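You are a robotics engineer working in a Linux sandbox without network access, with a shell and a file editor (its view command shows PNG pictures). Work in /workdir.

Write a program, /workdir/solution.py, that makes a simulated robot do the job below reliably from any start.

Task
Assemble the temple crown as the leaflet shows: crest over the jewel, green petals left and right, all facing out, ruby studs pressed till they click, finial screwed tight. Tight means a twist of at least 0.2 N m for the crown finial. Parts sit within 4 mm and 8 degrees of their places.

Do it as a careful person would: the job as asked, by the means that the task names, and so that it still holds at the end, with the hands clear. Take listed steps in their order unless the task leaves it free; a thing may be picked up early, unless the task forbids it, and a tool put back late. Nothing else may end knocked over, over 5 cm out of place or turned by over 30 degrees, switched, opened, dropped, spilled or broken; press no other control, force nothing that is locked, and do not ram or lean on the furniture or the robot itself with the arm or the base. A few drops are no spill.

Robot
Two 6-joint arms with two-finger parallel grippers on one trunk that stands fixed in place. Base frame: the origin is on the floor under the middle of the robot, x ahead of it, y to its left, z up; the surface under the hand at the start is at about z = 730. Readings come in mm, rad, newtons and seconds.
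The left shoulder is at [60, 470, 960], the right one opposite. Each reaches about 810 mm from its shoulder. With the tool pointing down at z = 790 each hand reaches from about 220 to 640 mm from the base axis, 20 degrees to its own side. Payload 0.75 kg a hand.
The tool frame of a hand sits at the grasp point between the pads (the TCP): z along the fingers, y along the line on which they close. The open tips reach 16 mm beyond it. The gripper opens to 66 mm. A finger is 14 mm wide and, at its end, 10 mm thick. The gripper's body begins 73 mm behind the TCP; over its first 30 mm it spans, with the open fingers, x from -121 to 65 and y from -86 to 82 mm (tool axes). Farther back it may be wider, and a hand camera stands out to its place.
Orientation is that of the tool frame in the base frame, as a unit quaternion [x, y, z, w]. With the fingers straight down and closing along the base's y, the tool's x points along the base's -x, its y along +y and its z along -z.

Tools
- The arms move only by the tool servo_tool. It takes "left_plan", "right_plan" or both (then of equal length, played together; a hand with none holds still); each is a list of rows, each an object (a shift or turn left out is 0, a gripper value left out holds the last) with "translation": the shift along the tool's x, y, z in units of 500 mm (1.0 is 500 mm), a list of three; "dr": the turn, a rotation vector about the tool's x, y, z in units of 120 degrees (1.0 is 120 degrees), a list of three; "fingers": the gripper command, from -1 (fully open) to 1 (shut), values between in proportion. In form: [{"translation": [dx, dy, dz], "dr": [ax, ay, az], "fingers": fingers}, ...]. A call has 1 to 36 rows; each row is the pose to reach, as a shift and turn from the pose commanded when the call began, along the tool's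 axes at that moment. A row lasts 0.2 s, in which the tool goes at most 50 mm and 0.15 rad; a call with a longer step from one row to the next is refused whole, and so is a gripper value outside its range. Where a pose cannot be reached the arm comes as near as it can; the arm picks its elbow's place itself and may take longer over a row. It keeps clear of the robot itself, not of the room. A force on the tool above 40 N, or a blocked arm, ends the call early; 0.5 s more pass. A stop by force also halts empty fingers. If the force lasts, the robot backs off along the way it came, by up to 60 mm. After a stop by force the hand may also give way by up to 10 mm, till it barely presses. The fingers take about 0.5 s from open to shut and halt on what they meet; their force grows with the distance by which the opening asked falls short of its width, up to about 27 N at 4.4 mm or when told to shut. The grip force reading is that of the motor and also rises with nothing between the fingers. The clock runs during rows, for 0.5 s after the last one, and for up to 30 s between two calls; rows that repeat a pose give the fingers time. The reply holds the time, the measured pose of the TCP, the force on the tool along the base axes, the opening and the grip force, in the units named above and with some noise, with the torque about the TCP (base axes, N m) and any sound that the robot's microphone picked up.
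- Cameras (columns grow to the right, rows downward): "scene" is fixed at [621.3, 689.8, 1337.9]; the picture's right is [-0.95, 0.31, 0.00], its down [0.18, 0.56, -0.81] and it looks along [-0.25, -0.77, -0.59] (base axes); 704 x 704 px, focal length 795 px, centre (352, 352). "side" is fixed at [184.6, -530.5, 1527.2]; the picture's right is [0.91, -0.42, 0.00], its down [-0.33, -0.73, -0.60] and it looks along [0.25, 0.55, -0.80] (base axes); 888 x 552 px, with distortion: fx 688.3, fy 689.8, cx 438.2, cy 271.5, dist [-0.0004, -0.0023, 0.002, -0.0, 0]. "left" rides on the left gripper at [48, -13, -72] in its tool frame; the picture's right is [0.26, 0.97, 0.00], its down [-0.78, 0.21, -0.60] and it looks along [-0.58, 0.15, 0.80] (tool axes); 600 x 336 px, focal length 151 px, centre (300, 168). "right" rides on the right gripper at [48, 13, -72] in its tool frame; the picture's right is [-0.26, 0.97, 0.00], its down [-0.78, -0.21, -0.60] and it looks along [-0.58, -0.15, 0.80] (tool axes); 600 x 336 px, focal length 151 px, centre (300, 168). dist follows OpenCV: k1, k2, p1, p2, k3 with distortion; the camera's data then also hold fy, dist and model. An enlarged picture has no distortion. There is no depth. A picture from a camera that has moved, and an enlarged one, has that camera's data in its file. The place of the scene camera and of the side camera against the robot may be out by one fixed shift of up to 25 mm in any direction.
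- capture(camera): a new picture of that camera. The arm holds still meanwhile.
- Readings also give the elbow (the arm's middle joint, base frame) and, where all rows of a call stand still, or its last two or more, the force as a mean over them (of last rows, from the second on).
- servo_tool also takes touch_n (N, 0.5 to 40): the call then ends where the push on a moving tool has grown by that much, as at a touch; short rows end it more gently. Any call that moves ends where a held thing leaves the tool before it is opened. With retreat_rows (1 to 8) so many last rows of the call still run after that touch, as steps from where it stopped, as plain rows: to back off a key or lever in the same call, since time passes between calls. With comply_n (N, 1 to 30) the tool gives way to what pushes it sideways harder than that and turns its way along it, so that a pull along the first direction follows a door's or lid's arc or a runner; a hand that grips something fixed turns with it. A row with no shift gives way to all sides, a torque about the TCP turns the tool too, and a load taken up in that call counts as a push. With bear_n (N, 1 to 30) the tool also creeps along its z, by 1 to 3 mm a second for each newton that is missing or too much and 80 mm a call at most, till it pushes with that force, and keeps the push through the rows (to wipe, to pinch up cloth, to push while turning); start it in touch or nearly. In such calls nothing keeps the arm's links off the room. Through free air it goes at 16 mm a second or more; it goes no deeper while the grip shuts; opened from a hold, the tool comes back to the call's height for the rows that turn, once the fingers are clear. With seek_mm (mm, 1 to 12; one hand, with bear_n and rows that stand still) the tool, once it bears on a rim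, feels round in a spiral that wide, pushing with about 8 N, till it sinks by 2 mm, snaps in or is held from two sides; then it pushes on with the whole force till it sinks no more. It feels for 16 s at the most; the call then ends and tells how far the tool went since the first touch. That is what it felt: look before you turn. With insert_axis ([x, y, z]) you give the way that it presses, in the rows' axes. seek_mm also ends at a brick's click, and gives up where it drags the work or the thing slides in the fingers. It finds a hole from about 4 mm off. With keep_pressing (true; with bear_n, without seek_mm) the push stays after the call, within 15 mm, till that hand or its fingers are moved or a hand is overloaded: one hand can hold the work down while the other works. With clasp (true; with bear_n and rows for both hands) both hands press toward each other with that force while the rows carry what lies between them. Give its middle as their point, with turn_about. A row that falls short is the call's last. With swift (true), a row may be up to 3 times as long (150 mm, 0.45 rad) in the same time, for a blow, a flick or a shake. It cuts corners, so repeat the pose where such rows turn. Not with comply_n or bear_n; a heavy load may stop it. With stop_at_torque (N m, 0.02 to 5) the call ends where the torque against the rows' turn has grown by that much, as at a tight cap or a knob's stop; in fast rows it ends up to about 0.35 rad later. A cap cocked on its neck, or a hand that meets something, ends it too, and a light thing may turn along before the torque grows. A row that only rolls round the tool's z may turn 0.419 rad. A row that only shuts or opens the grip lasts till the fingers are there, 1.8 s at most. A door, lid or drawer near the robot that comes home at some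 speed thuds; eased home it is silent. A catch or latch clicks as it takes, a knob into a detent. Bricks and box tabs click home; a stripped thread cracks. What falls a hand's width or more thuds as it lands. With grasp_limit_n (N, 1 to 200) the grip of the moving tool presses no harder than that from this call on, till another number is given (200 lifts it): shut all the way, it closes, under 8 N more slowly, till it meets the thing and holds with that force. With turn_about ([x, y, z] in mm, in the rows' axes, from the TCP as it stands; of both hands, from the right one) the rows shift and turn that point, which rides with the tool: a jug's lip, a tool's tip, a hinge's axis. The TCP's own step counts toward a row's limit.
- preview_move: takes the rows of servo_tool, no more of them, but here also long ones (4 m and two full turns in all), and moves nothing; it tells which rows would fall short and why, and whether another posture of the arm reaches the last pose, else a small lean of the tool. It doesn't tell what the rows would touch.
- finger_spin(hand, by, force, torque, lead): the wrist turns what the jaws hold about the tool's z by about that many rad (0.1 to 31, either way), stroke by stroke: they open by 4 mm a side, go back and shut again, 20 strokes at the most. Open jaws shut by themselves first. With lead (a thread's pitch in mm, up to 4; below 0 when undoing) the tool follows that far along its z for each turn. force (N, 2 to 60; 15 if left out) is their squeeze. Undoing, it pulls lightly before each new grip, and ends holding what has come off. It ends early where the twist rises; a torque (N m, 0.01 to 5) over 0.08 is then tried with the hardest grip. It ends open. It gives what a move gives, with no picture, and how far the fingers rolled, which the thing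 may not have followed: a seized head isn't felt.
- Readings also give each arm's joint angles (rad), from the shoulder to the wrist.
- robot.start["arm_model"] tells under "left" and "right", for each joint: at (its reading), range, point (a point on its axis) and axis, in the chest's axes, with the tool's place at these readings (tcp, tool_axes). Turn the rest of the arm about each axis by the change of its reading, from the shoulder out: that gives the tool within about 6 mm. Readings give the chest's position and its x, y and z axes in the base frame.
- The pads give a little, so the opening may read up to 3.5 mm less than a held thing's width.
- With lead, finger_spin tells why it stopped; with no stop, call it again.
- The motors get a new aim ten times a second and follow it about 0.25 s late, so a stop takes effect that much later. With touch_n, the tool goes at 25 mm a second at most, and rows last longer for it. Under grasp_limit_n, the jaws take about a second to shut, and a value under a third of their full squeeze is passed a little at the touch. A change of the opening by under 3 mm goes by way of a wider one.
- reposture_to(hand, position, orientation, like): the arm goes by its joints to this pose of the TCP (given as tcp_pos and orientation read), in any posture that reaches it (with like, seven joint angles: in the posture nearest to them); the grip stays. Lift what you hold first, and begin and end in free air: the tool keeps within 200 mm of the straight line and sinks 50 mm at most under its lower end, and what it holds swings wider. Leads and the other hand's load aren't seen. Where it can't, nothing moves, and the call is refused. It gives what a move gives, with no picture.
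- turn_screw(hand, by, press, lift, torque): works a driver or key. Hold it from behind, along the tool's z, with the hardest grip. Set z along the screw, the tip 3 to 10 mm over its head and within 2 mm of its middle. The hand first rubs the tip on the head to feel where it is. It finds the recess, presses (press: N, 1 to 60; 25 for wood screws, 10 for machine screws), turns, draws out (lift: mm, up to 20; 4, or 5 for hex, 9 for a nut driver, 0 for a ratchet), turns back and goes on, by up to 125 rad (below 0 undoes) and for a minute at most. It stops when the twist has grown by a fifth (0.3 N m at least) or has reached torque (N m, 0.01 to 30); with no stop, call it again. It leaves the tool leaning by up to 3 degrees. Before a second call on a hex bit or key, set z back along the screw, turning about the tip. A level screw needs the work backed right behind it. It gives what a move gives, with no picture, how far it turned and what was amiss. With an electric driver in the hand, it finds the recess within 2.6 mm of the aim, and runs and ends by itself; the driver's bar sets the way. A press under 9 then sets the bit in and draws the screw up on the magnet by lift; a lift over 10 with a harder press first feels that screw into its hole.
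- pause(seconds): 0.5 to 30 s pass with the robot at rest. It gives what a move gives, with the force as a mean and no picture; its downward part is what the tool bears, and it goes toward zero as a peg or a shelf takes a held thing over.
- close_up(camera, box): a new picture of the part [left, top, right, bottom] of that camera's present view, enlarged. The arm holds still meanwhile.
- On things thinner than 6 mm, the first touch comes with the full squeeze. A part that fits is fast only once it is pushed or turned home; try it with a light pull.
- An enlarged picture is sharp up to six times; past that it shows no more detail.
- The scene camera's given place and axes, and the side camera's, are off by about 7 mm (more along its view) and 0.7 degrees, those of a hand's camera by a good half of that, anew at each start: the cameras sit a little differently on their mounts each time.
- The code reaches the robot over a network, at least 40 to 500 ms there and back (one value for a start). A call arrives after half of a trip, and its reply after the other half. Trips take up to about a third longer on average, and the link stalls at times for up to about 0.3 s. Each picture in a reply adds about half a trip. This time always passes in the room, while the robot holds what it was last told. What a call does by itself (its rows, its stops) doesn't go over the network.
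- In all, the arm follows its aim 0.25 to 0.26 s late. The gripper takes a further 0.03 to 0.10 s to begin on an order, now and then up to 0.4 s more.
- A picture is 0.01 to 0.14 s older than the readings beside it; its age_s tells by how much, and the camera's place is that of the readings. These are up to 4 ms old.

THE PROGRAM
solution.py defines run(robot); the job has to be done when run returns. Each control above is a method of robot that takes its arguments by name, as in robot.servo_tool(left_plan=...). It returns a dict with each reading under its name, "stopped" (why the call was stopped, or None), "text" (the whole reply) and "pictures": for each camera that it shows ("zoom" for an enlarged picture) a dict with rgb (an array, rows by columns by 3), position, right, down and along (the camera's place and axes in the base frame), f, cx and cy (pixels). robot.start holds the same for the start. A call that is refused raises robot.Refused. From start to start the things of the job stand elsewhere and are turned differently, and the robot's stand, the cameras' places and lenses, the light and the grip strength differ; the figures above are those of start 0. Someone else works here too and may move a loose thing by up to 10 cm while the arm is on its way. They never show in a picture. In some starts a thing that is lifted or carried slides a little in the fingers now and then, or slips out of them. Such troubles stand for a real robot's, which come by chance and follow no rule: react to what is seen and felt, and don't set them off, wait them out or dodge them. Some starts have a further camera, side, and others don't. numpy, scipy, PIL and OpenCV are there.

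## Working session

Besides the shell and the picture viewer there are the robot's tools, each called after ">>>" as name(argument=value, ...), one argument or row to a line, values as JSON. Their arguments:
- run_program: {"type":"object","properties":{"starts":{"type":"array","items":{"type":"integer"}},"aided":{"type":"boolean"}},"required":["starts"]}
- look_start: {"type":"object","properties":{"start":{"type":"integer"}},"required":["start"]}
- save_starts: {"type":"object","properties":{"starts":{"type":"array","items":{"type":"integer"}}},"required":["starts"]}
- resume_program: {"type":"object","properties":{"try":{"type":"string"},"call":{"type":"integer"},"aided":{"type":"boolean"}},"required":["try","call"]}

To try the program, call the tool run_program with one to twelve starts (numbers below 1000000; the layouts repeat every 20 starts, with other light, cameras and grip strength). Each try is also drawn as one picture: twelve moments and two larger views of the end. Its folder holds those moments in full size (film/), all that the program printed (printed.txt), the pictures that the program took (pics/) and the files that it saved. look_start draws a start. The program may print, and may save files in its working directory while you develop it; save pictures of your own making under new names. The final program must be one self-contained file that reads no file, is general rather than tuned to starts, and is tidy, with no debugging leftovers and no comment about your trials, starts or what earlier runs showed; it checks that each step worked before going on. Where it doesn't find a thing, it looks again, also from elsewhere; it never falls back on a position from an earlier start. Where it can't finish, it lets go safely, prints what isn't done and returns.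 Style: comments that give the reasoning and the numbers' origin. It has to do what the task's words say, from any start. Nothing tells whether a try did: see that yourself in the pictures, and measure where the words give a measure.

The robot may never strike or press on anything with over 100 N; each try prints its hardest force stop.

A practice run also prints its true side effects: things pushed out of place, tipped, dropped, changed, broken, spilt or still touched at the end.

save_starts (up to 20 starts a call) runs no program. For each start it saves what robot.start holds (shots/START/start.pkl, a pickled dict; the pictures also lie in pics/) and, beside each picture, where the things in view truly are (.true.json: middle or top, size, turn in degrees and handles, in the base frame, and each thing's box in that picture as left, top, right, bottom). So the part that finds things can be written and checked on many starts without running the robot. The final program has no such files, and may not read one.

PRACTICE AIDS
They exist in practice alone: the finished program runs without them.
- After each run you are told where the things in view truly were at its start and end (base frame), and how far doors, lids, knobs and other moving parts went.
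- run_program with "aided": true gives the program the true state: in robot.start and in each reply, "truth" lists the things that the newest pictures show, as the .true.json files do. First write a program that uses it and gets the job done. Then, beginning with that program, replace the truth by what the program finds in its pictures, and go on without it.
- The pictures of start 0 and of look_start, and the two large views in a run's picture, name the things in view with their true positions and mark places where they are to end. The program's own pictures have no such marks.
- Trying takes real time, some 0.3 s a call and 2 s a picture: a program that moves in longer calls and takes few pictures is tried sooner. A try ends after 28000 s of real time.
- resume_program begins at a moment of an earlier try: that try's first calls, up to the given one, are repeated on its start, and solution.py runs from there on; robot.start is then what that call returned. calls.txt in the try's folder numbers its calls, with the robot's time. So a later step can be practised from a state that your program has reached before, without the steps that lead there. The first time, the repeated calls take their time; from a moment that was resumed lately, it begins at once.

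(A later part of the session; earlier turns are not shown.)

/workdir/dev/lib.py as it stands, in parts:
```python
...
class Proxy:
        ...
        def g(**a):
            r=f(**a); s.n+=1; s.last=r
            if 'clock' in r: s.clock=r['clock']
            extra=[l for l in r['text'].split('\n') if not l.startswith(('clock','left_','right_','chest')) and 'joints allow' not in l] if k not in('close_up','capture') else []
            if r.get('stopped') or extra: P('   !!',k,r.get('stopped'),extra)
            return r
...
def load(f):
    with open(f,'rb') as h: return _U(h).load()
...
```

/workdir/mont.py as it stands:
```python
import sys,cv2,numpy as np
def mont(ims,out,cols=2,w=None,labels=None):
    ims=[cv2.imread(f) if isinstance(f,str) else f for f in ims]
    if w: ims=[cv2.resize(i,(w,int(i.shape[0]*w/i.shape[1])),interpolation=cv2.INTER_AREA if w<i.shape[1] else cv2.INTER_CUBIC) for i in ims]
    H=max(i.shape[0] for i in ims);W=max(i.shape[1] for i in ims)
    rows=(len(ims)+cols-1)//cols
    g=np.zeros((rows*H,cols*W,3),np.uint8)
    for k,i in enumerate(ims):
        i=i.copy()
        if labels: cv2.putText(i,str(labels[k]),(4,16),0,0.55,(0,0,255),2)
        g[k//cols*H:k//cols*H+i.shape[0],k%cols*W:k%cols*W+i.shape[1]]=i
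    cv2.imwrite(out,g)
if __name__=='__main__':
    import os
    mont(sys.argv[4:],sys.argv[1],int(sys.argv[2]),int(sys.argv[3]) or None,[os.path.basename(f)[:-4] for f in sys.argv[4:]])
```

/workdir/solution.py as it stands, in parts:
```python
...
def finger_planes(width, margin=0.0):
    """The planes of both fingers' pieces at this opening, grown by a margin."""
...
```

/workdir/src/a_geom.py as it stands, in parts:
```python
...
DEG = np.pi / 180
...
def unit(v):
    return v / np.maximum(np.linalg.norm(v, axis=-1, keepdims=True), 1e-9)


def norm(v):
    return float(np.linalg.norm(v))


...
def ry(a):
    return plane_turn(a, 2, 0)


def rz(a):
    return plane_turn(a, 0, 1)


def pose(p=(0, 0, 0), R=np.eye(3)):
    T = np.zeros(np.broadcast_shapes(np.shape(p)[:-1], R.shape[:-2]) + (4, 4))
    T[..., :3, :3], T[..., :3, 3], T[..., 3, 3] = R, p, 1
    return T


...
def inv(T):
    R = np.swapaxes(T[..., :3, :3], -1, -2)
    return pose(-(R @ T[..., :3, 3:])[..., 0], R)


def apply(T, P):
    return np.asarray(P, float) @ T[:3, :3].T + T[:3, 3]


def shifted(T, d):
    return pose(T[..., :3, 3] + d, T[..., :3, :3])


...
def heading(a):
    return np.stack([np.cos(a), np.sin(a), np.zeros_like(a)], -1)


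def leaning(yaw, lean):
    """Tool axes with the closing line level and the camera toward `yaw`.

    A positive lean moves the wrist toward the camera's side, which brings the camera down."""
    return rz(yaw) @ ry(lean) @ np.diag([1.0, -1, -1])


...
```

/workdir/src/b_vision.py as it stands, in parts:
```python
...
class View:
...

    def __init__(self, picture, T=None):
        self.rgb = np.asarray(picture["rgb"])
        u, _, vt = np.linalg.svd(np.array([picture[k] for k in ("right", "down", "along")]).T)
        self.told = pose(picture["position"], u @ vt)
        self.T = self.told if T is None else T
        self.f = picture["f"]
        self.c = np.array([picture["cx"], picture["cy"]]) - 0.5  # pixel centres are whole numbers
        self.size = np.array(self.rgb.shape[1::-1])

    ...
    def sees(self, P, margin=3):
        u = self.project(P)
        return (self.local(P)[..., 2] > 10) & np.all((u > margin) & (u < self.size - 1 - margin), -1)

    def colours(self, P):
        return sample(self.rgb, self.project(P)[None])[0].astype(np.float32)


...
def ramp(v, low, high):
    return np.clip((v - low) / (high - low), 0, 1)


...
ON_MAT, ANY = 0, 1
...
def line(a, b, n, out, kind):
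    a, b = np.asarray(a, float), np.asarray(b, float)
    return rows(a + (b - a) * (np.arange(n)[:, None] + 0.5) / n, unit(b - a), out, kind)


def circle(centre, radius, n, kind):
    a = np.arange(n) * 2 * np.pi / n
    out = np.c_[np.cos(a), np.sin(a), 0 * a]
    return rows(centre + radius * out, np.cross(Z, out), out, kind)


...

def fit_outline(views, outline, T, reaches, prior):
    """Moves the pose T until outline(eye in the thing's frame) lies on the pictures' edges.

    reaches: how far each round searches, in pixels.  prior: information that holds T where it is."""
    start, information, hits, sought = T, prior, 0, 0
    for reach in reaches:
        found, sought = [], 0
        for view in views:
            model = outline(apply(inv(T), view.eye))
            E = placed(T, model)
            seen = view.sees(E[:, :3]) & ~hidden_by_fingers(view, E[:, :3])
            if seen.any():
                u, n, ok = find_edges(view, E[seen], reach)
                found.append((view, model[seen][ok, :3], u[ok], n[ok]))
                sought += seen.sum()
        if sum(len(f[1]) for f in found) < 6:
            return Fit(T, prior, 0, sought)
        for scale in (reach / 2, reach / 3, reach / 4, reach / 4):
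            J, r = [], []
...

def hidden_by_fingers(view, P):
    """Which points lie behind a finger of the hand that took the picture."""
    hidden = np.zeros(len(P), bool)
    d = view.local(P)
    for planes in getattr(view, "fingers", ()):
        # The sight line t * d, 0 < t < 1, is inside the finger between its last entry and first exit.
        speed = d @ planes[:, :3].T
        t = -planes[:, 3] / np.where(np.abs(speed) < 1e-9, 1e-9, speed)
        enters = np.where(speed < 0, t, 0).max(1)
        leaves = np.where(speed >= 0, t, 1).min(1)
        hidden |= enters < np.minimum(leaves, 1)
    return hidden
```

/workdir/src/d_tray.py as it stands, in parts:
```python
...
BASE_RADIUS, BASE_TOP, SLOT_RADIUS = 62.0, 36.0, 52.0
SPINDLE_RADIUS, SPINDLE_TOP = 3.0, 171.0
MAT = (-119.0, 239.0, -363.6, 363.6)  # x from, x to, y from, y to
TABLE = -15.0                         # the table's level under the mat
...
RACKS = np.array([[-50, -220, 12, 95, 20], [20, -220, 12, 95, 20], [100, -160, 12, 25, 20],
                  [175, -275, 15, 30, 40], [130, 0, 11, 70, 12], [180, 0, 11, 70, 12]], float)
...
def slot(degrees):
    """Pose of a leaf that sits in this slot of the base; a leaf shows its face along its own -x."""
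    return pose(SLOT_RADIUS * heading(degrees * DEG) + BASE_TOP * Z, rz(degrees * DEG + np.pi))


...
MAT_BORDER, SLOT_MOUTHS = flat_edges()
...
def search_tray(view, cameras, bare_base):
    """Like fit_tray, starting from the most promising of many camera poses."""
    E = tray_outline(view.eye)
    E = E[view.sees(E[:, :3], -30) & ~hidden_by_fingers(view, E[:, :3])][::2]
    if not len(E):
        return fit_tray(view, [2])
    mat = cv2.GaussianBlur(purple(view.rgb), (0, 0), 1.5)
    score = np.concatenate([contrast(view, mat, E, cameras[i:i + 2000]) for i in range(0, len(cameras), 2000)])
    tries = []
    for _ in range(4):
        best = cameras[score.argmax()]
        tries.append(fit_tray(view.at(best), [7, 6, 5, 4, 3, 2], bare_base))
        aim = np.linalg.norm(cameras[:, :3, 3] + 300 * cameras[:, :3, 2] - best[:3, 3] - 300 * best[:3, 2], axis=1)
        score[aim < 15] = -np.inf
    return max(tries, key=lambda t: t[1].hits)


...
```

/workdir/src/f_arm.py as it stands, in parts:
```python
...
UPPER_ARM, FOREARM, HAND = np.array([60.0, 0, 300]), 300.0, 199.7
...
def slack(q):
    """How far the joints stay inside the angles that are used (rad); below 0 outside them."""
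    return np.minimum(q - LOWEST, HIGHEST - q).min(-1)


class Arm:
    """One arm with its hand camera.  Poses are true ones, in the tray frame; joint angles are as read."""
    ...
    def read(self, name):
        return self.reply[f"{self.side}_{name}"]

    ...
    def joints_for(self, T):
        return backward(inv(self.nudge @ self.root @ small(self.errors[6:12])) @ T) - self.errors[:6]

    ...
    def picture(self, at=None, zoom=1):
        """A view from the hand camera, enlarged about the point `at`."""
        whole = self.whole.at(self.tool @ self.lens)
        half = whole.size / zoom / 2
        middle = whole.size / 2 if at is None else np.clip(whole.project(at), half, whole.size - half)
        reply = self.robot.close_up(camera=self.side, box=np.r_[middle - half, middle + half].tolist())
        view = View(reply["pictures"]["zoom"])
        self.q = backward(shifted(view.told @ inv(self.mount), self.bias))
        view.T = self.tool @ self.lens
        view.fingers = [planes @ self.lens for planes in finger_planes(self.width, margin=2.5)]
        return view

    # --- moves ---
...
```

View /workdir/v/a.png

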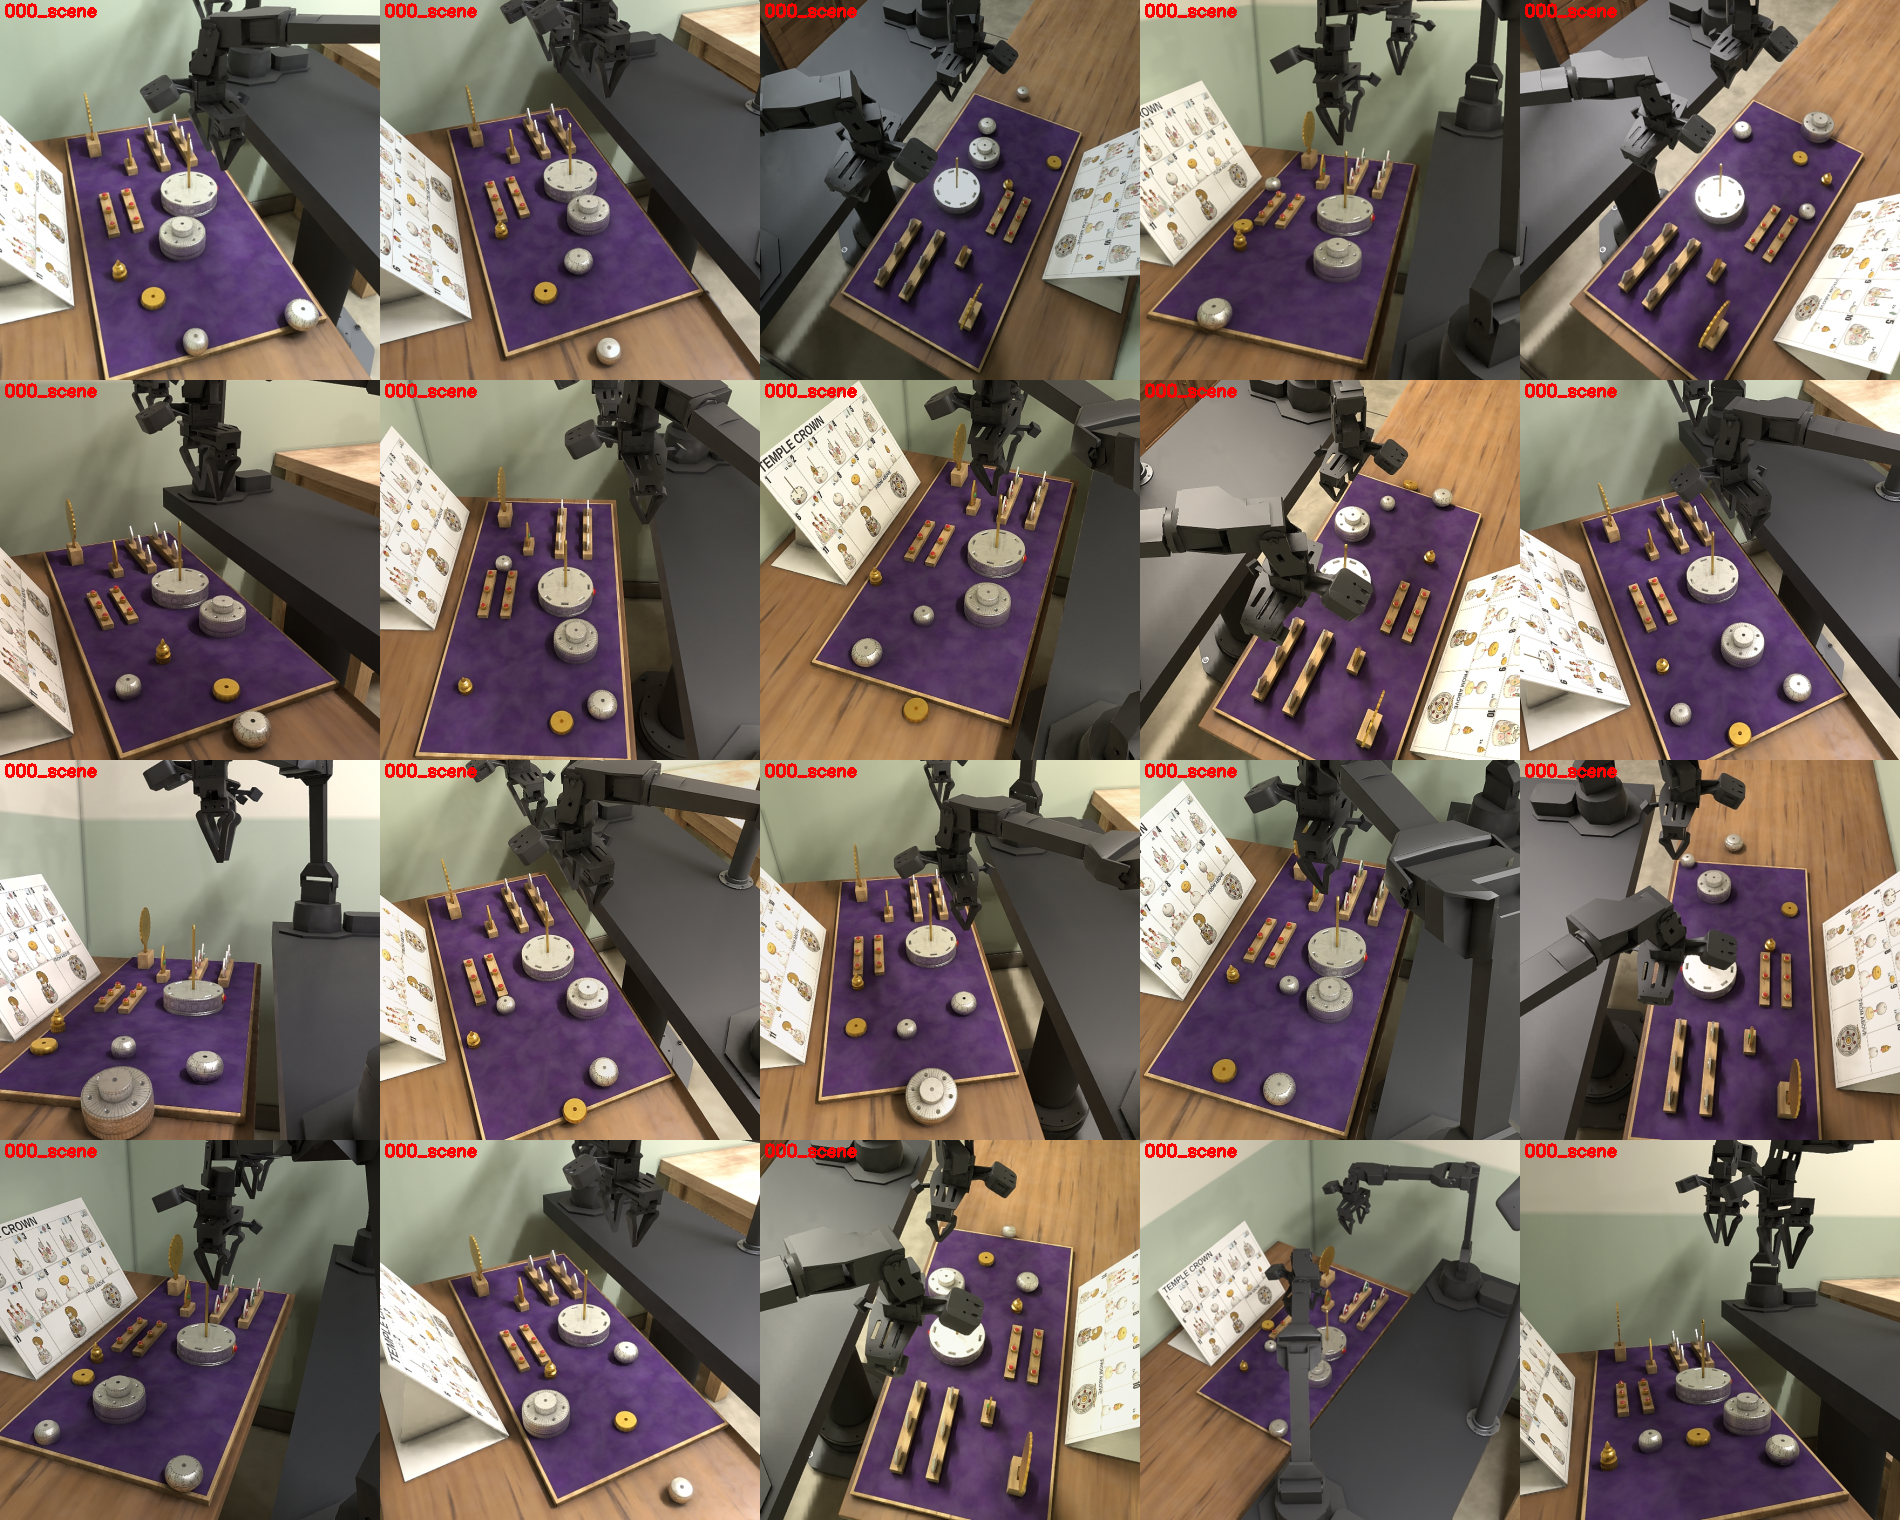

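```bash
cd /workdir
python3 - <<'P'
import re
s=open('src/b_vision.py').read()
i=s.index('def hidden_by_fingers')
s=s[:i].rstrip('\n')+'\n'
s=s.replace("""    def __init__(self, picture, T=None):
        self.rgb = np.asarray(picture["rgb"])
""","""    def __init__(self, picture, T=None):
        self.rgb = np.asarray(picture["rgb"])
        self.solids = []  # (owner, shape, pose) of all that may stand in the way of sight
""")
s=s.replace("""    def colours(self, P):
""","""    def shows(self, P, but=(), margin=3):
        \"\"\"Which points are in the picture and not behind anything, the owners `but` left aside.\"\"\"
        shown = self.sees(P, margin)
        for owner, shape, T in self.solids:
            if owner not in but and shown.any():
                shown[shown] = ~shape.hides(T, self.eye, P[shown])
        return shown

    def colours(self, P):
""")
s=s.replace('''def fit_outline(views, outline, T, reaches, prior):
    """Moves the pose T until outline(eye in the thing's frame) lies on the pictures' edges.

    reaches: how far each round searches, in pixels.  prior: information that holds T where it is."""''','''def fit_outline(views, outline, T, reaches, prior, owners=()):
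    """Moves the pose T until outline(eye in the thing's frame) lies on the pictures' edges.

    reaches: how far each round searches, in pixels.  prior: information that holds T where it is.
    owners: the things that the outline belongs to."""''')
s=s.replace("seen = view.sees(E[:, :3]) & ~hidden_by_fingers(view, E[:, :3])","seen = view.shows(E[:, :3], owners)")
open('src/b_vision.py','w').write(s)
s=open('src/d_tray.py').read()
s=s.replace("E = E[view.sees(E[:, :3], -30) & ~hidden_by_fingers(view, E[:, :3])][::2]","E = E[view.shows(E[:, :3], margin=-30)][::2]")
open('src/d_tray.py','w').write(s)
P
cat > src/c_shape.py <<'E'
# ---------------------------------------------------------------------------------------------
# Shapes: unions of convex pieces, which give outlines, hide things and stand in the way
# ---------------------------------------------------------------------------------------------

def box(x, y, z):
    return np.array(list(itertools.product(x, y, z)), float)


def plate(profile, thickness=4.0):
    """Corners of a flat piece across x, from (half width, z) pairs."""
    return np.vstack([box((-thickness / 2, thickness / 2), (-w, w), [z]) for w, z in profile])


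def lathe(profile, sides=40):
    """Corners of a piece that is round about z, from (radius, z) pairs."""
    return np.vstack([r * heading(np.arange(sides) * 2 * np.pi / sides) + z * Z for r, z in profile])


def depth_outside(planes, P):
    """How far points are outside a convex piece (a little less off its edges); below 0 inside."""
    return (P @ planes[:, :3].T + planes[:, 3]).max(-1)


def passage(planes, start, way):
    """Where the lines start + t * way enter and leave a convex piece; they miss it unless in this order."""
    speed = way @ planes[:, :3].T
    speed = np.where(np.abs(speed) < 1e-9, 1e-9, speed)
    t = -(start @ planes[:, :3].T + planes[:, 3]) / speed
    return np.where(speed < 0, t, -np.inf).max(-1), np.where(speed > 0, t, np.inf).min(-1)


def crosses(planes, eye, P):
    """Which sight lines from the eye to the points go through a convex piece."""
    enters, leaves = passage(planes, eye, P - eye)
    return np.maximum(enters, 0) < np.minimum(leaves, 1)


def scatter(triangles, spacing):
    """Points all over these triangles."""
    points = []
    for corners in triangles:
        n = int(np.ptp(corners, axis=0).max() / spacing) + 1
        points.append(np.array([(i, j, n - i - j) for i in range(n + 1) for j in range(n + 1 - i)]) @ corners / n)
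    return np.vstack(points)


class Shape:
    """pieces: corner points of each convex piece.  marks: outline rows of holes and slots in faces
    that look along +z, or along -z where they lie at the very bottom.  spacing: of the outline's
    points.  blur: how far beyond its model the real thing may hide something."""

    def __init__(self, pieces, marks=np.zeros((0, 10)), spacing=2.0, blur=0.5):
        self.pieces, self.planes, self.marks, self.blur = pieces, [], marks, blur
        edges, faces, owners, surface = [], [], [], []
        for index, corners in enumerate(pieces):
            hull = ConvexHull(corners)
            self.planes.append(np.unique(hull.equations.round(4), axis=0))
            for i, k in itertools.product(range(len(hull.simplices)), range(3)):
                j = hull.neighbors[i, k]
                a, b = corners[np.delete(hull.simplices[i], k)]
                n1, n2 = hull.equations[[i, j], :3]
                if i < j and n1 @ n2 < 0.9999:
                    count = int(norm(b - a) / spacing) + 1
                    edges.append(line(a, b, count, unit(n1 + n2), ANY))
                    faces += [(n1, n2)] * count
                    owners += [index] * count
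            surface.append(scatter(corners[hull.simplices], 2 * spacing))
        edges, faces, owners = np.vstack(edges), np.array(faces), np.array(owners)
        # An edge that runs along or into another piece isn't one of the whole.
        free = np.all([(owners == i) | (depth_outside(planes, edges[:, :3]) > 0.2)
                       for i, planes in enumerate(self.planes)], 0)
        self.edges, self.faces, self.owners = edges[free], faces[free], owners[free]
        self.sharp = (self.faces[:, 0] * self.faces[:, 1]).sum(1) < np.cos(35 * DEG)
        points = np.vstack(pieces + surface)
        self.points = points[np.unique((points / (2 * spacing)).round(), axis=0, return_index=True)[1]]
        self.low, self.high = points.min(0), points.max(0)
        self.middle = (self.low + self.high) / 2
        self.radius = np.linalg.norm(points - self.middle, axis=1).max()

    def outline(self, eye):
        """The contour, the sharp edges and the marks that show from there."""
        facing = np.einsum("nij,nj->ni", self.faces, eye - self.edges[:, :3]) > 0
        shown = (facing[:, 0] != facing[:, 1]) | (facing[:, 0] & self.sharp)
        up = np.where(self.marks[:, 2] > self.low[2], 1, -1)
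        marks = self.marks[up * unit(eye - self.marks[:, :3])[:, 2] > 0.15]
        E, owners = np.vstack([self.edges[shown], marks]), np.r_[self.owners[shown], [-1] * len(marks)]
        for i, planes in enumerate(self.planes if len(self.planes) > 1 else ()):
            seen = (owners == i) | ~crosses(planes + [0, 0, 0, 0.1], eye, E[:, :3])
            E, owners = E[seen], owners[seen]
        return E

    def hides(self, T, eye, P):
        """Which points the shape at the pose T hides from the eye."""
        back = inv(T)
        eye, P = apply(back, eye), apply(back, P)
        way, middle = unit(P - eye), self.middle - eye
        near = np.flatnonzero(middle @ middle - (way @ middle) ** 2 < (self.radius + self.blur) ** 2)
        hidden = np.zeros(len(P), bool)
        for planes in self.planes if len(near) else ():
            # Stopping 3 mm short leaves the points in sight that merely lie on the shape.
            hidden[near] |= crosses(planes - [0, 0, 0, self.blur], eye, P[near] - 3 * way[near])
        return hidden

    def distance(self, P):
        """How far the nearest of these points (in the shape's frame) is from it; 40 mm at most."""
        P = P[np.linalg.norm(P - self.middle, axis=1) < self.radius + 40]
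        return min(depth_outside(planes, P).min(initial=40.0) for planes in self.planes)
E
cat > src/e_hand.py <<'E'
# ---------------------------------------------------------------------------------------------
# The hand's shape in the tool frame, measured in pictures that each hand took of the other
# ---------------------------------------------------------------------------------------------

TIP = 16.0  # how far the fingertips reach beyond the tool's origin


def finger(side):
    """The finger on the +y or -y side when shut; the cuts are at z = 16, -35, -52 and -73."""
    tip, middle = box((-5, 5), (0, 2.5 * side), [TIP]), box((-22, 17), (3 * side, 25 * side), [-35])
    root = box((-29, 26), (3 * side, 28 * side), (-52, -73))
    return Shape([np.vstack([tip, middle]), np.vstack([middle, root])], blur=2.5)


FINGERS = {side: finger(side) for side in (1, -1)}
# The fingers' rail and its plate, the two camera housings, and the wrist.
HAND_BODY = Shape([box((-22, 22), (-86, 86), (-73, -105)), box((-36, 36), (-50, 50), (-95, -105)),
                   box((-121, -30), (-25, 25), (-93, -160)), box((30, 65), (-25, 25), (-70, -105)),
                   box((-40, 40), (-45, 45), (-100, -235))], spacing=5, blur=10)
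LINK = Shape([box((-35, 35), (-35, 35), (-30, 330))], spacing=15, blur=10)  # upper arm or forearm


def finger_points(width):
    return np.vstack([shape.points + side * width / 2 * Y for side, shape in FINGERS.items()])
E
python3 - <<'P'
s=open('/workdir/src/f_arm.py').read()
s=s.replace("""        view.fingers = [planes @ self.lens for planes in finger_planes(self.width, margin=2.5)]
        return view
""","""        view.solids = self.fingers()
        return view

    def fingers(self):
        return [(self, shape, self.tool @ pose(side * self.width / 2 * Y)) for side, shape in FINGERS.items()]

    def solids(self):
        q = self.q + self.errors[:6]
        upper = self.root @ pose(R=rz(q[0]) @ ry(q[1]))
        fore = upper @ pose(UPPER_ARM, ry(q[2]))
        return self.fingers() + [(self, HAND_BODY, self.tool), (self, LINK, upper), (self, LINK, fore)]
""")
open('/workdir/src/f_arm.py','w').write(s)
P
cat > src/g_parts.py <<'E'
# ---------------------------------------------------------------------------------------------
# The parts, measured in close-ups.  A part's origin is where it bears when assembled.
# ---------------------------------------------------------------------------------------------

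def hole(x, y, z, radius=3.5):
    return circle(np.array([x, y, z]), radius, 14, ANY)


def grip(point, R, overlap):
    """Tool pose with the axes R whose fingertips reach so far beyond a point."""
    return pose(point - R[:, 2] * (TIP - overlap), R)


class Kind:
    """A sort of part.  grips: (tool pose in the part's frame, width there) for each way to hold it.
    turns: in how many yaws it looks the same, 36 standing for any."""

    def __init__(self, name, shape, grips, turns=1):
        self.name, self.shape = name, shape
        self.grips, self.widths = (np.array(column) for column in zip(*grips))
        self.turns = pose(R=rz(np.arange(turns) * 2 * np.pi / turns))


def leaf(name, pieces, height):
    """A flat part with its face toward -x and a 14 x 15 mm tab, held by its faces at this height."""
    grips = [(grip(height * Z, leaning(yaw, lean), 3), 4.0)
             for yaw in (-90 * DEG, 90 * DEG) for lean in np.arange(-45, 46, 7.5) * DEG]
    return Kind(name, Shape(pieces + [plate([(7, -15), (7, 0)])], spacing=1.2), grips)


def across(height, width, overlap, yaws=(0,)):
    """Grips across a round part's axis, from all sides."""
    return [(grip(height * Z, leaning(yaw * DEG, lean), overlap), width)
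            for yaw in yaws for lean in np.arange(-180, 180, 7.5) * DEG]


def bead(name, profile, overlap):
    """A tier or ring with a 7 mm hole down its middle, held where it is widest."""
    radius, height = max(profile)
    shape = Shape([lathe(profile)], np.vstack([hole(0, 0, 0), hole(0, 0, profile[-1][1])]))
    return Kind(name, shape, across(height, 2 * radius, overlap), 36)


STUD_CIRCLE, WIDE_SHOULDER = 31.0, 39.0
STUD_HOLES = STUD_CIRCLE * heading(np.arange(30, 360, 60) * DEG) + WIDE_SHOULDER * Z
BASE = Kind("base", Shape([lathe([(62, 0), (62, BASE_TOP)], 60), lathe([(3, BASE_TOP), (3, SPINDLE_TOP)], 16)],
                          SLOT_MOUTHS), across(20, 124, 5))
# The leaves are held above their jewels, which end 24 mm (petals) and 32 mm (crest) over the tab.
PETAL_BLADE = plate([(12.5, 0), (16, 6), (18, 14), (16.5, 24), (13, 32), (0, 46)])
RED_PETAL, GREEN_PETAL = leaf("red petal", [PETAL_BLADE], 33), leaf("green petal", [PETAL_BLADE], 33)
CREST = leaf("crest", [plate([(13.5, 0), (17, 8), (19, 20), (17.5, 35), (14, 46), (0, 68)])], 41)
HALO = leaf("halo", [plate([(48.5 * np.sin(a), 92.5 - 48.5 * np.cos(a)) for a in np.arange(0, 181, 10) * DEG]),
                     plate([(9, 0), (9, 50)])], 105)
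WIDE_TIER = Kind("wide tier",
                 Shape([lathe([(45, 0), (45, WIDE_SHOULDER)], 60), lathe([(20, WIDE_SHOULDER), (20, 56)])],
                       np.vstack([hole(0, 0, 56)] + [hole(*p, 3.8) for p in STUD_HOLES])),
                 [g for g in across(49, 40, 5, range(0, 60, 10)) if g[0][2, 2] < -0.6], 6)
ROUND_TIER = bead("round tier", [(19.5, 0), (24.5, 8.5), (27, 14), (27.4, 17.5), (26.3, 22.5), (23, 28), (18, 32)], 8)
RING = bead("beaded ring", [(19.3, 0), (21, 3.5), (21.6, 6.5), (21, 9.5), (19.3, 13)], 3)
SMALL_TIER = bead("small tier", [(17.5, 0), (19, 4.5), (19.8, 10), (19.3, 15), (17, 21), (12, 27)], 5)
STUD = Kind("ruby stud", Shape([lathe([(6.5, 0), (6.5, 8.5)], 20), lathe([(5.5, 8.5), (5.5, 10.5), (3, 13.3)], 20),
                                lathe([(2.5, -7), (2.5, 0)], 12)], spacing=1.0), across(6.5, 13, 2), 36)
FINIAL = Kind("finial", Shape([lathe([(13, 0), (13, 12.5)], 30),
                               lathe([(6, 12.5), (10.3, 16.5), (11.5, 21.5), (10.3, 26.5), (5, 31)], 30),
                               lathe([(7, 31), (7, 32), (4, 34)], 20), lathe([(4, 34), (3.4, 39), (0.3, 45.5)], 16)],
                              spacing=1.5), across(8, 26, 4), 36)


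class Place:
    """Where a part can sit: its pose on a carrier (None for the tray), how deep it goes in to get
    there, and the push that takes it home (N)."""

    def __init__(self, on, seat, depth=0.0, push=0.0):
        self.on, self.seat, self.depth, self.push = on, seat, depth, push

    @property
    def T(self):
        return self.seat if self.on is None else self.on.T @ self.seat


class Thing:
    """A part and where it is; one in a hand has that arm for a carrier."""

    def __init__(self, kind, place):
        self.kind, self.shape, self.place = kind, kind.shape, place

    @property
    def T(self):
        return self.place.T

    @property
    def middle(self):
        return apply(self.T, self.shape.middle)

    def move(self, T):
        """Notes that it is at the pose T, on the same carrier."""
        self.place = copy.copy(self.place)
        self.place.seat = T if self.place.on is None else inv(self.place.on.T) @ T

    def rides_on(self, other):
        on = self.place.on
        return on is other or isinstance(on, Thing) and on.rides_on(other)


def in_rack(x, y, z, depth):
    return Place(None, pose([x, y, z]), depth)


PETAL_RACKS = [in_rack(x, y, 20, 15) for y in (-150, -220, -290) for x in (-50, 20)]
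CREST_RACK, HALO_STAND = in_rack(100, -160, 20, 15), in_rack(175, -275, 20, 35)
STUD_RACKS = [in_rack(x, y, 12, 7) for x in (180, 130) for y in (-50, 0, 50)]
E
cat > src/h_plan.py <<'E'
# ---------------------------------------------------------------------------------------------
# Room to move.  Hands come to the work straight from above, so a map of heights tells it all.
# ---------------------------------------------------------------------------------------------

class Relief:
    """The heights of all that stands about, a pixel to the mm, grown sideways by several margins."""

    CORNER, SIZE = np.array([-330, -560]), np.array([800, 1220])
    MARGINS = (1, 2, 3, 4, 6, 8, 11, 15, 20)

    def __init__(self, pieces):
        """pieces: (corners, planes) of convex pieces."""
        height = np.full(self.SIZE, TABLE, np.float32)
        for corners, planes in pieces:
            low = np.clip(corners.min(0)[:2] - self.CORNER, 0, self.SIZE).astype(int)
            high = np.clip(corners.max(0)[:2] - self.CORNER + 2, 0, self.SIZE).astype(int)
            area = np.s_[low[0]:high[0], low[1]:high[1]]
            xy = np.moveaxis(np.mgrid[area], 0, -1) + self.CORNER
            bottom, top = passage(planes[:, [0, 1, 2, 3]], np.dstack([xy, 0 * xy[..., 0]]), Z)
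            height[area] = np.maximum(height[area], np.where(bottom < top, top, TABLE))
        self.maps = [cv2.dilate(height, cv2.getStructuringElement(cv2.MORPH_ELLIPSE, (2 * r + 1,) * 2)).ravel()
                     for r in self.MARGINS]

    def rise(self, T, points, levels):
        """How far the points at each of the poses T must rise to be clear, at each level of margin."""
        P = T[:, :3, :3].astype(np.float32) @ points.T.astype(np.float32) + T[:, :3, 3:].astype(np.float32)
        i, j = (np.clip(P[:, k] - self.CORNER[k] + 0.5, 0, self.SIZE[k] - 1).astype(np.int32) for k in (0, 1))
        cells = i * self.SIZE[1] + j
        return np.array([(self.maps[level][cells] - P[:, 2]).max(1) for level in levels])

    def headroom(self, T, width, load=None):
        """How far the hand, with the points of its load, must rise from the poses T to travel freely."""
        points = np.vstack([finger_points(width)[::3], HAND_BODY.points] + ([] if load is None else [load]))
        return self.rise(T, points, [-2])[0] + 15

    def squeeze(self, T, width):
        """The cost of having the hand at the poses T: 0 with 6 mm around the fingers, inf where it hits."""
        fingers = self.rise(T, finger_points(width), range(5)) < 0
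        body = self.rise(T, HAND_BODY.points, range(3, 8)) < -6
        return np.array([np.inf, 8, 4, 2, 1, 0])[(fingers & body).sum(0)]


def placed_pieces(shape, T):
    return [(apply(T, corners), planes @ inv(T)) for corners, planes in zip(shape.pieces, shape.planes)]


def furniture(tray):
    """The mat, the racks, the slanted leaflet beyond them, and the robot's own platform."""
    pieces = [box((MAT[0] - 6, MAT[1] + 6), (MAT[2] - 6, MAT[3] + 6), (TABLE, 0)),
              np.vstack([box((268, 470), (-400, 400), [TABLE]), box((418, 470), (-400, 400), [240])]),
              apply(inv(tray), box((-100, 175), (-700, 700), (700, 808)))]
    pieces += [box((x - hx, x + hx), (y - hy, y + hy), (0, height)) for x, y, hx, hy, height in RACKS]
    return [(corners, np.unique(ConvexHull(corners).equations.round(4), axis=0)) for corners in pieces]


def opening_for(width, spare):
    return np.minimum(width + spare, 66.0)


TAKING, LEAVING = 14.0, 7.0  # how much wider than a part the fingers open to take and to leave it


class Access:
    """The cheapest yaw in which each arm can hold a part by each of its grips at a place.

    cost and turn have a row for each arm and a column for each grip."""

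    def __init__(self, arms, relief, kind, place, spare):
        self.place = place
        T = place.T @ kind.turns[None] @ kind.grips[:, None]
        tilt = np.arccos(np.clip(-T[..., 2, 2], -1, 1))
        # The joints need room where the part sits, and where it has come clear.
        lifted = shifted(T, (place.depth + 30) * Z)
        room = np.array([np.minimum(slack(arm.joints_for(T)), slack(arm.joints_for(lifted))) for arm in arms])
        usable = (room > 0) & (tilt < 53 * DEG)
        cost = np.full(tilt.shape, np.inf)
        for width in np.unique(kind.widths):
            these = usable.any(0) & (kind.widths == width)[:, None]
            if these.any():
                cost[these] = relief.squeeze(T[these], opening_for(width, spare))
        cost = cost + (tilt / (45 * DEG)) ** 2 + 3 * ramp(room, 0.3, 0) ** 2 - 0.3 * np.minimum(room, 0.8)
        cost[~usable] = np.inf
        self.cost, self.turn = cost.min(-1), cost.argmin(-1)


def best_carry(source, target):
    """The cheapest (cost, arm's index, grip's index) that serves at both places."""
    cost = source.cost + target.cost
    return (cost.min(),) + np.unravel_index(cost.argmin(), cost.shape)
E
cat > t5.py <<'E'
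exec(open('dev/off.py').read())
import json
class R: pass
t0=time.time()
for s,(bx,by) in ((0,(392,-26)),(1,(342,24)),(5,(342,-76)),(6,(392,24)),(12,(392,-76))):
    r=R(); r.start=pickle.load(open(f'shots/{s}/start.pkl','rb'))
    tray=pose([bx,by,745]); arms=[Arm(r,k,tray) for k in('left','right')]
    base=Thing(BASE,Place(None,pose()))
    pet=[Thing(k,p) for k,p in zip([RED_PETAL,RED_PETAL,GREEN_PETAL,RED_PETAL,RED_PETAL,GREEN_PETAL],PETAL_RACKS)]
    crest=Thing(CREST,CREST_RACK); halo=Thing(HALO,HALO_STAND); studs=[Thing(STUD,p) for p in STUD_RACKS]
    wide,rnd,ring,sm,fin=[Thing(k,Place(None,pose([x,y,0]))) for k,x,y in((WIDE_TIER,55,131),(ROUND_TIER,-78,300),(RING,143,248),(SMALL_TIER,101,353),(FINIAL,190,150))]
    things=[base,crest,halo,wide,rnd,ring,sm,fin]+pet+studs
    furn=furniture(tray)
    steps=[(CREST,Place(base,slot(180),15))]+[(RED_PETAL,Place(base,slot(a),15)) for a in(45,135,315,225)]+[(GREEN_PETAL,Place(base,slot(a),15)) for a in (90,270)]
    steps+=[(WIDE_TIER,Place(base,pose(36*Z),135))]+[(STUD,Place(wide,pose(p),7)) for p in STUD_HOLES]
    steps+=[(k,Place(base,pose(z*Z),171-z)) for k,z in((ROUND_TIER,92),(RING,124),(SMALL_TIER,137),(FINIAL,164))]+[(HALO,Place(base,slot(0),15))]
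    print('---',bx,by)
    for k,pl in steps:
        best=None
        for t in things:
            if t.kind is k and t.place.on is None:
                rel=Relief(furn+[p for o in things if o is not t for p in placed_pieces(o.shape,o.T)])
                a,b=Access(arms,rel,k,t.place,TAKING),Access(arms,rel,k,pl,LEAVING)
                c=best_carry(a,b)
                if best is None or c[0]<best[0][0]: best=(c,t,a,b)
        (c,i,g),t,a,b=best
        G=k.grips[g]
        print(f'{k.name:12s}',t.T[:2,3],'->',pl.T[:2,3].round(),'LR'[i],f'cost {a.cost[i,g]:.1f} {b.cost[i,g]:.1f} lean {np.arctan2(-G[2,0],-G[2,2])/DEG:.0f}','best each',a.cost.min(1).round(1),b.cost.min(1).round(1))
        t.place=pl
    print(time.time()-t0)
E
time python3 t5.py
```

```text
--- 392 -26
crest        [ 100. -160.] -> [-52.   0.] R cost 1.1 1.1 lean -23 best each [ inf -0.1] [0.3 0.4]
red petal    [ -50. -150.] -> [37. 37.] L cost inf inf lean -45 best each [ 7.2 -0.2] [0.8 inf]
red petal    [  20. -220.] -> [-37.  37.] R cost 0.1 2.1 lean 23 best each [ inf -0.2] [0.3 2.1]
red petal    [ -50. -290.] -> [ 37. -37.] R cost 0.1 2.2 lean 23 best each [ inf -0.1] [inf  2.]
red petal    [  20. -150.] -> [-37. -37.] R cost 0.3 0.3 lean 30 best each [ inf -0.2] [2.1 0.3]
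green petal  [  20. -290.] -> [ 0. 52.] R cost 0.3 0.4 lean 30 best each [ inf -0.2] [0.3 0.4]
green petal  [ -50. -220.] -> [ -0. -52.] R cost 0.3 0.3 lean -30 best each [ inf -0.1] [2.3 0.3]
wide tier    [ 55. 131.] -> [0. 0.] L cost 0.3 0.3 lean 30 best each [-0.1  3.2] [0.3 0.3]
ruby stud    [130.  50.] -> [27. 15.] L cost 0.6 3.9 lean -30 best each [0.6 4.5] [3.9 6.4]
ruby stud    [180.  50.] -> [ 0. 31.] L cost 1.4 0.6 lean 38 best each [1.4 3.2] [-0.   5.5]
ruby stud    [130. -50.] -> [-27.  15.] R cost 0.3 2.0 lean 15 best each [inf 0.2] [1.9 1.9]
ruby stud    [180. -50.] -> [-27. -16.] R cost 1.0 2.2 lean 23 best each [inf 0.6] [3.1 1.9]
ruby stud    [130.   0.] -> [ -0. -31.] R cost 1.2 0.1 lean -23 best each [4.3 1.2] [inf -0.]
ruby stud    [180.   0.] -> [ 27. -16.] R cost 1.8 1.7 lean 30 best each [3.1 1.4] [inf  0.]
round tier   [-78. 300.] -> [0. 0.] L cost -0.0 0.2 lean 15 best each [-0.1  inf] [ 0.1 -0.1]
beaded ring  [143. 248.] -> [0. 0.] L cost -0.0 0.1 lean 15 best each [-0.1  inf] [ 0.1 -0.1]
small tier   [101. 353.] -> [0. 0.] L cost -0.0 0.1 lean 15 best each [-0.1  inf] [ 0.1 -0.1]
finial       [190. 150.] -> [0. 0.] L cost 0.5 0.1 lean 23 best each [0.5 inf] [ 0.1 -0.1]
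halo         [ 175. -275.] -> [52.  0.] R cost 0.4 0.0 lean -15 best each [ inf -0.1] [0.3 0. ]
15.182363986968994
--- 342 24
crest        [ 100. -160.] -> [-52.   0.] R cost 1.1 1.1 lean -23 best each [ inf -0.1] [0.8 0.5]
red petal    [ -50. -150.] -> [37. 37.] L cost inf inf lean -45 best each [ 0.4 -0.2] [2.3 inf]
red petal    [  20. -150.] -> [-37.  37.] L cost 1.4 0.3 lean 30 best each [ 1.4 -0.2] [0.3 2.1]
red petal    [ -50. -290.] -> [ 37. -37.] R cost 0.3 1.4 lean -30 best each [ inf -0.1] [0.7 1.4]
red petal    [  20. -220.] -> [-37. -37.] R cost 0.4 0.3 lean 30 best each [ inf -0.2] [2.2 0.3]
green petal  [  20. -290.] -> [ 0. 52.] R cost 0.4 1.0 lean 30 best each [ inf -0.1] [0.3 1. ]
green petal  [ -50. -220.] -> [ -0. -52.] R cost 0.3 0.3 lean -30 best each [ 2.  -0.1] [0.3 0.3]
wide tier    [ 55. 131.] -> [0. 0.] L cost 0.3 0.3 lean 30 best each [-0.2  inf] [0.3 0.3]
ruby stud    [130.  50.] -> [27. 15.] L cost 0.0 -0.1 lean 7 best each [0.  4.7] [-0.1  inf]
ruby stud    [130.   0.] -> [ 0. 31.] L cost 0.3 -0.0 lean 15 best each [0.3 1.1] [-0. inf]
ruby stud    [180.  50.] -> [-27.  15.] L cost 0.3 1.9 lean 15 best each [0.2 3. ] [1.9 2. ]
ruby stud    [130. -50.] -> [-27. -16.] R cost 0.3 2.0 lean 15 best each [1.  0.2] [1.9 1.9]
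ruby stud    [180. -50.] -> [ -0. -31.] R cost 0.5 0.4 lean 30 best each [1.4 0.5] [ 2.2 -0. ]
ruby stud    [180.   0.] -> [ 27. -16.] R cost 1.8 1.6 lean 30 best each [0.5 1.4] [1.6 0.3]
round tier   [-78. 300.] -> [0. 0.] L cost 0.2 0.1 lean -23 best each [0.2 inf] [-0.1 -0. ]
beaded ring  [143. 248.] -> [0. 0.] L cost -0.1 -0.1 lean 7 best each [-0.1  inf] [-0.1 -0. ]
small tier   [101. 353.] -> [0. 0.] L cost -0.1 -0.1 lean 7 best each [-0.1  inf] [-0.1 -0. ]
finial       [190. 150.] -> [0. 0.] L cost -0.0 -0.1 lean 7 best each [-0. inf] [-0.1 -0. ]
halo         [ 175. -275.] -> [52.  0.] R cost -0.0 0.1 lean -15 best each [ inf -0.2] [-0.1  0.1]
30.63969612121582
--- 342 -76
crest        [ 100. -160.] -> [-52.   0.] R cost 0.3 0.4 lean -30 best each [ inf -0.2] [0.3 0.4]
red petal    [  20. -220.] -> [37. 37.] R cost 0.3 0.3 lean -30 best each [ inf -0.1] [0.5 0.3]
red petal    [ -50. -290.] -> [-37.  37.] R cost 0.6 1.7 lean -23 best each [inf 0.5] [0.4 1.7]
red petal    [  20. -150.] -> [ 37. -37.] R cost 0.2 1.3 lean -23 best each [ inf -0.2] [inf 1.3]
red petal    [ -50. -150.] -> [-37. -37.] R cost 1.0 1.1 lean -23 best each [ inf -0.1] [2.2 0.3]
green petal  [  20. -290.] -> [ 0. 52.] R cost 0.7 0.3 lean 30 best each [ inf -0.1] [0.3 0.3]
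green petal  [ -50. -220.] -> [ -0. -52.] R cost 0.3 0.3 lean -30 best each [inf  0.] [inf 0.3]
wide tier    [ 55. 131.] -> [0. 0.] L cost 0.3 0.3 lean 30 best each [-0.1  0.2] [0.3 0.3]
ruby stud    [130. -50.] -> [27. 15.] R cost -0.1 0.9 lean 7 best each [ inf -0.1] [3.9 0.9]
ruby stud    [130.   0.] -> [ 0. 31.] R cost 0.0 0.1 lean 15 best each [ 3.5 -0. ] [0.  0.1]
ruby stud    [180. -50.] -> [-27.  15.] R cost 0.1 1.9 lean 7 best each [inf  0.] [2.  1.9]
ruby stud    [130.  50.] -> [-27. -16.] R cost 0.3 2.0 lean 15 best each [0.6 0.2] [11.2  1.9]
ruby stud    [180.   0.] -> [ -0. -31.] R cost 0.3 -0.0 lean 15 best each [3.2 0.2] [inf -0.]
ruby stud    [180.  50.] -> [ 27. -16.] R cost 0.5 0.3 lean 30 best each [1.4 0.5] [ inf -0.1]
round tier   [-78. 300.] -> [0. 0.] L cost 0.1 0.1 lean 23 best each [-0.1  inf] [ 0.1 -0.2]
beaded ring  [143. 248.] -> [0. 0.] L cost 0.1 0.1 lean 23 best each [-0.1  inf] [ 0.1 -0.2]
small tier   [101. 353.] -> [0. 0.] L cost 0.1 0.1 lean 23 best each [-0.1  inf] [ 0.1 -0.2]
finial       [190. 150.] -> [0. 0.] L cost 0.3 0.1 lean 23 best each [0.3 5. ] [ 0.1 -0.2]
halo         [ 175. -275.] -> [52.  0.] R cost -0.2 -0.2 lean -0 best each [ inf -0.2] [ 0.4 -0.2]
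46.27989935874939
--- 392 24
crest        [ 100. -160.] -> [-52.   0.] R cost 1.1 1.1 lean -23 best each [ inf -0.1] [0.4 0.3]
red petal    [ -50. -150.] -> [37. 37.] L cost inf inf lean -45 best each [ 0.9 -0.2] [ 2. inf]
red petal    [  20. -150.] -> [-37.  37.] R cost 0.1 2.1 lean 23 best each [10.7 -0.1] [0.3 2.1]
red petal    [  20. -220.] -> [ 37. -37.] R cost 0.3 0.9 lean 30 best each [ inf -0.2] [inf 0.9]
red petal    [ -50. -290.] -> [-37. -37.] R cost 0.8 0.3 lean 30 best each [ inf -0.1] [2.1 0.3]
green petal  [  20. -290.] -> [ 0. 52.] R cost 0.6 2.1 lean 38 best each [ inf -0.2] [0.3 2.1]
green petal  [ -50. -220.] -> [ -0. -52.] R cost 0.3 0.3 lean -30 best each [ inf -0.2] [0.4 0.3]
wide tier    [ 55. 131.] -> [0. 0.] L cost 0.3 0.3 lean 30 best each [-0.1  inf] [0.3 0.3]
ruby stud    [130.  50.] -> [27. 15.] L cost 0.3 0.4 lean 15 best each [0.2 inf] [ 0. inf]
ruby stud    [180.  50.] -> [ 0. 31.] L cost 0.6 0.3 lean 30 best each [0.6 inf] [-0. inf]
ruby stud    [130.   0.] -> [-27.  15.] L cost 1.9 2.2 lean 23 best each [1.8 3.9] [1.9 2.8]
ruby stud    [130. -50.] -> [-27. -16.] R cost 0.8 2.1 lean 23 best each [4.7 0.6] [1.9 1.9]
ruby stud    [180. -50.] -> [ -0. -31.] R cost 1.4 0.6 lean 38 best each [3.3 1.4] [ 5.9 -0. ]
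ruby stud    [180.   0.] -> [ 27. -16.] R cost 3.5 3.9 lean 38 best each [1.4 3.2] [6.9 3.6]
round tier   [-78. 300.] -> [0. 0.] L cost -0.0 -0.1 lean -7 best each [-0. inf] [-0.1  0.1]
beaded ring  [143. 248.] -> [0. 0.] L cost -0.1 -0.1 lean 7 best each [-0.1  inf] [-0.1  0. ]
small tier   [101. 353.] -> [0. 0.] L cost -0.1 -0.1 lean 7 best each [-0.2  inf] [-0.1  0.1]
finial       [190. 150.] -> [0. 0.] L cost 0.3 -0.1 lean 15 best each [0.2 inf] [-0.1  0. ]
halo         [ 175. -275.] -> [52.  0.] L cost inf inf lean -45 best each [ inf -0.1] [0.  0.3]
60.4638090133667
--- 392 -76
crest        [ 100. -160.] -> [-52.   0.] R cost 0.1 1.2 lean -23 best each [ inf -0.2] [0.3 0.4]
red petal    [  20. -220.] -> [37. 37.] R cost 0.3 0.8 lean -30 best each [ inf -0.2] [0.4 0.8]
red petal    [  20. -150.] -> [-37.  37.] R cost 0.1 2.3 lean 23 best each [ inf -0.2] [0.9 2.3]
red petal    [ -50. -290.] -> [ 37. -37.] R cost 0.1 2.4 lean 23 best each [inf  0.] [inf 2.4]
red petal    [ -50. -150.] -> [-37. -37.] R cost 0.4 0.3 lean 30 best each [ inf -0.1] [2.8 0.3]
green petal  [  20. -290.] -> [ 0. 52.] R cost 0.3 0.3 lean 30 best each [ inf -0.1] [0.4 0.3]
green petal  [ -50. -220.] -> [ -0. -52.] R cost 0.3 0.3 lean -30 best each [ inf -0.1] [inf 0.3]
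wide tier    [ 55. 131.] -> [0. 0.] L cost 0.3 0.4 lean 30 best each [-0.1  0.7] [0.4 0.3]
ruby stud    [130. -50.] -> [27. 15.] R cost 0.1 1.1 lean 7 best each [inf  0.] [7.9 1.1]
ruby stud    [130.  50.] -> [ 0. 31.] L cost 1.4 0.6 lean -38 best each [1.4 0.9] [0.2 1. ]
ruby stud    [130.   0.] -> [-27.  15.] R cost 0.3 2.0 lean 15 best each [inf 0.2] [2.  1.9]
ruby stud    [180. -50.] -> [-27. -16.] R cost 0.6 2.0 lean 15 best each [inf 0.2] [inf 1.8]
ruby stud    [180.   0.] -> [ -0. -31.] R cost 0.6 0.3 lean 30 best each [inf 0.6] [ inf -0.1]
ruby stud    [180.  50.] -> [ 27. -16.] R cost 1.8 0.4 lean 30 best each [3.1 1.4] [ inf -0.1]
round tier   [-78. 300.] -> [0. 0.] L cost 0.3 0.3 lean 30 best each [-0.1  inf] [ 0.3 -0.1]
beaded ring  [143. 248.] -> [0. 0.] L cost 0.3 0.3 lean 30 best each [-0. inf] [ 0.3 -0.2]
small tier   [101. 353.] -> [0. 0.] L cost 0.3 0.3 lean 30 best each [-0.1  inf] [ 0.3 -0.2]
finial       [190. 150.] -> [0. 0.] L cost 1.0 0.3 lean 30 best each [ 1. inf] [ 0.3 -0.2]
halo         [ 175. -275.] -> [52.  0.] R cost -0.1 -0.1 lean -7 best each [ inf -0.1] [ 0.9 -0.1]
75.1992244720459
real	1m17.110s
user	1m12.747s
sys	0m4.113s
```

```bash
cd /workdir; ls runs/002_start0/pics runs/003_start0/pics runs/004_start0/pics runs/005_start0/pics | head -80; python3 mont.py v/a.png 3 600 runs/010_start{19,1,14}/scene_halo.png
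```

```text
runs/002_start0/pics:
000_left.json
000_left.png
000_right.json
000_right.png
000_scene.json
000_scene.png
000_side.json
000_side.png
001_zoom.json
001_zoom.png
002_zoom.json
002_zoom.png
003_zoom.json
003_zoom.png
004_zoom.json
004_zoom.png
005_zoom.json
005_zoom.png
006_zoom.json
006_zoom.png
007_zoom.json
007_zoom.png
008_zoom.json
008_zoom.png
009_zoom.json
009_zoom.png
010_zoom.json
010_zoom.png
011_zoom.json
011_zoom.png
012_zoom.json
012_zoom.png
013_zoom.json
013_zoom.png
014_zoom.json
014_zoom.png
015_zoom.json
015_zoom.png
016_zoom.json
016_zoom.png
017_zoom.json
017_zoom.png

runs/003_start0/pics:
000_left.json
000_left.png
000_right.json
000_right.png
000_scene.json
000_scene.png
000_side.json
000_side.png
003_zoom.json
003_zoom.png
004_zoom.json
004_zoom.png
005_scene.json
005_scene.png
037_zoom.json
037_zoom.png
039_zoom.json
039_zoom.png
041_zoom.json
041_zoom.png
043_zoom.json
043_zoom.png

runs/004_start0/pics:
000_left.json
000_left.png
000_right.json
000_right.png
000_scene.json
000_scene.png
000_side.json
000_side.png

runs/005_start0/pics:
000_left.json
```

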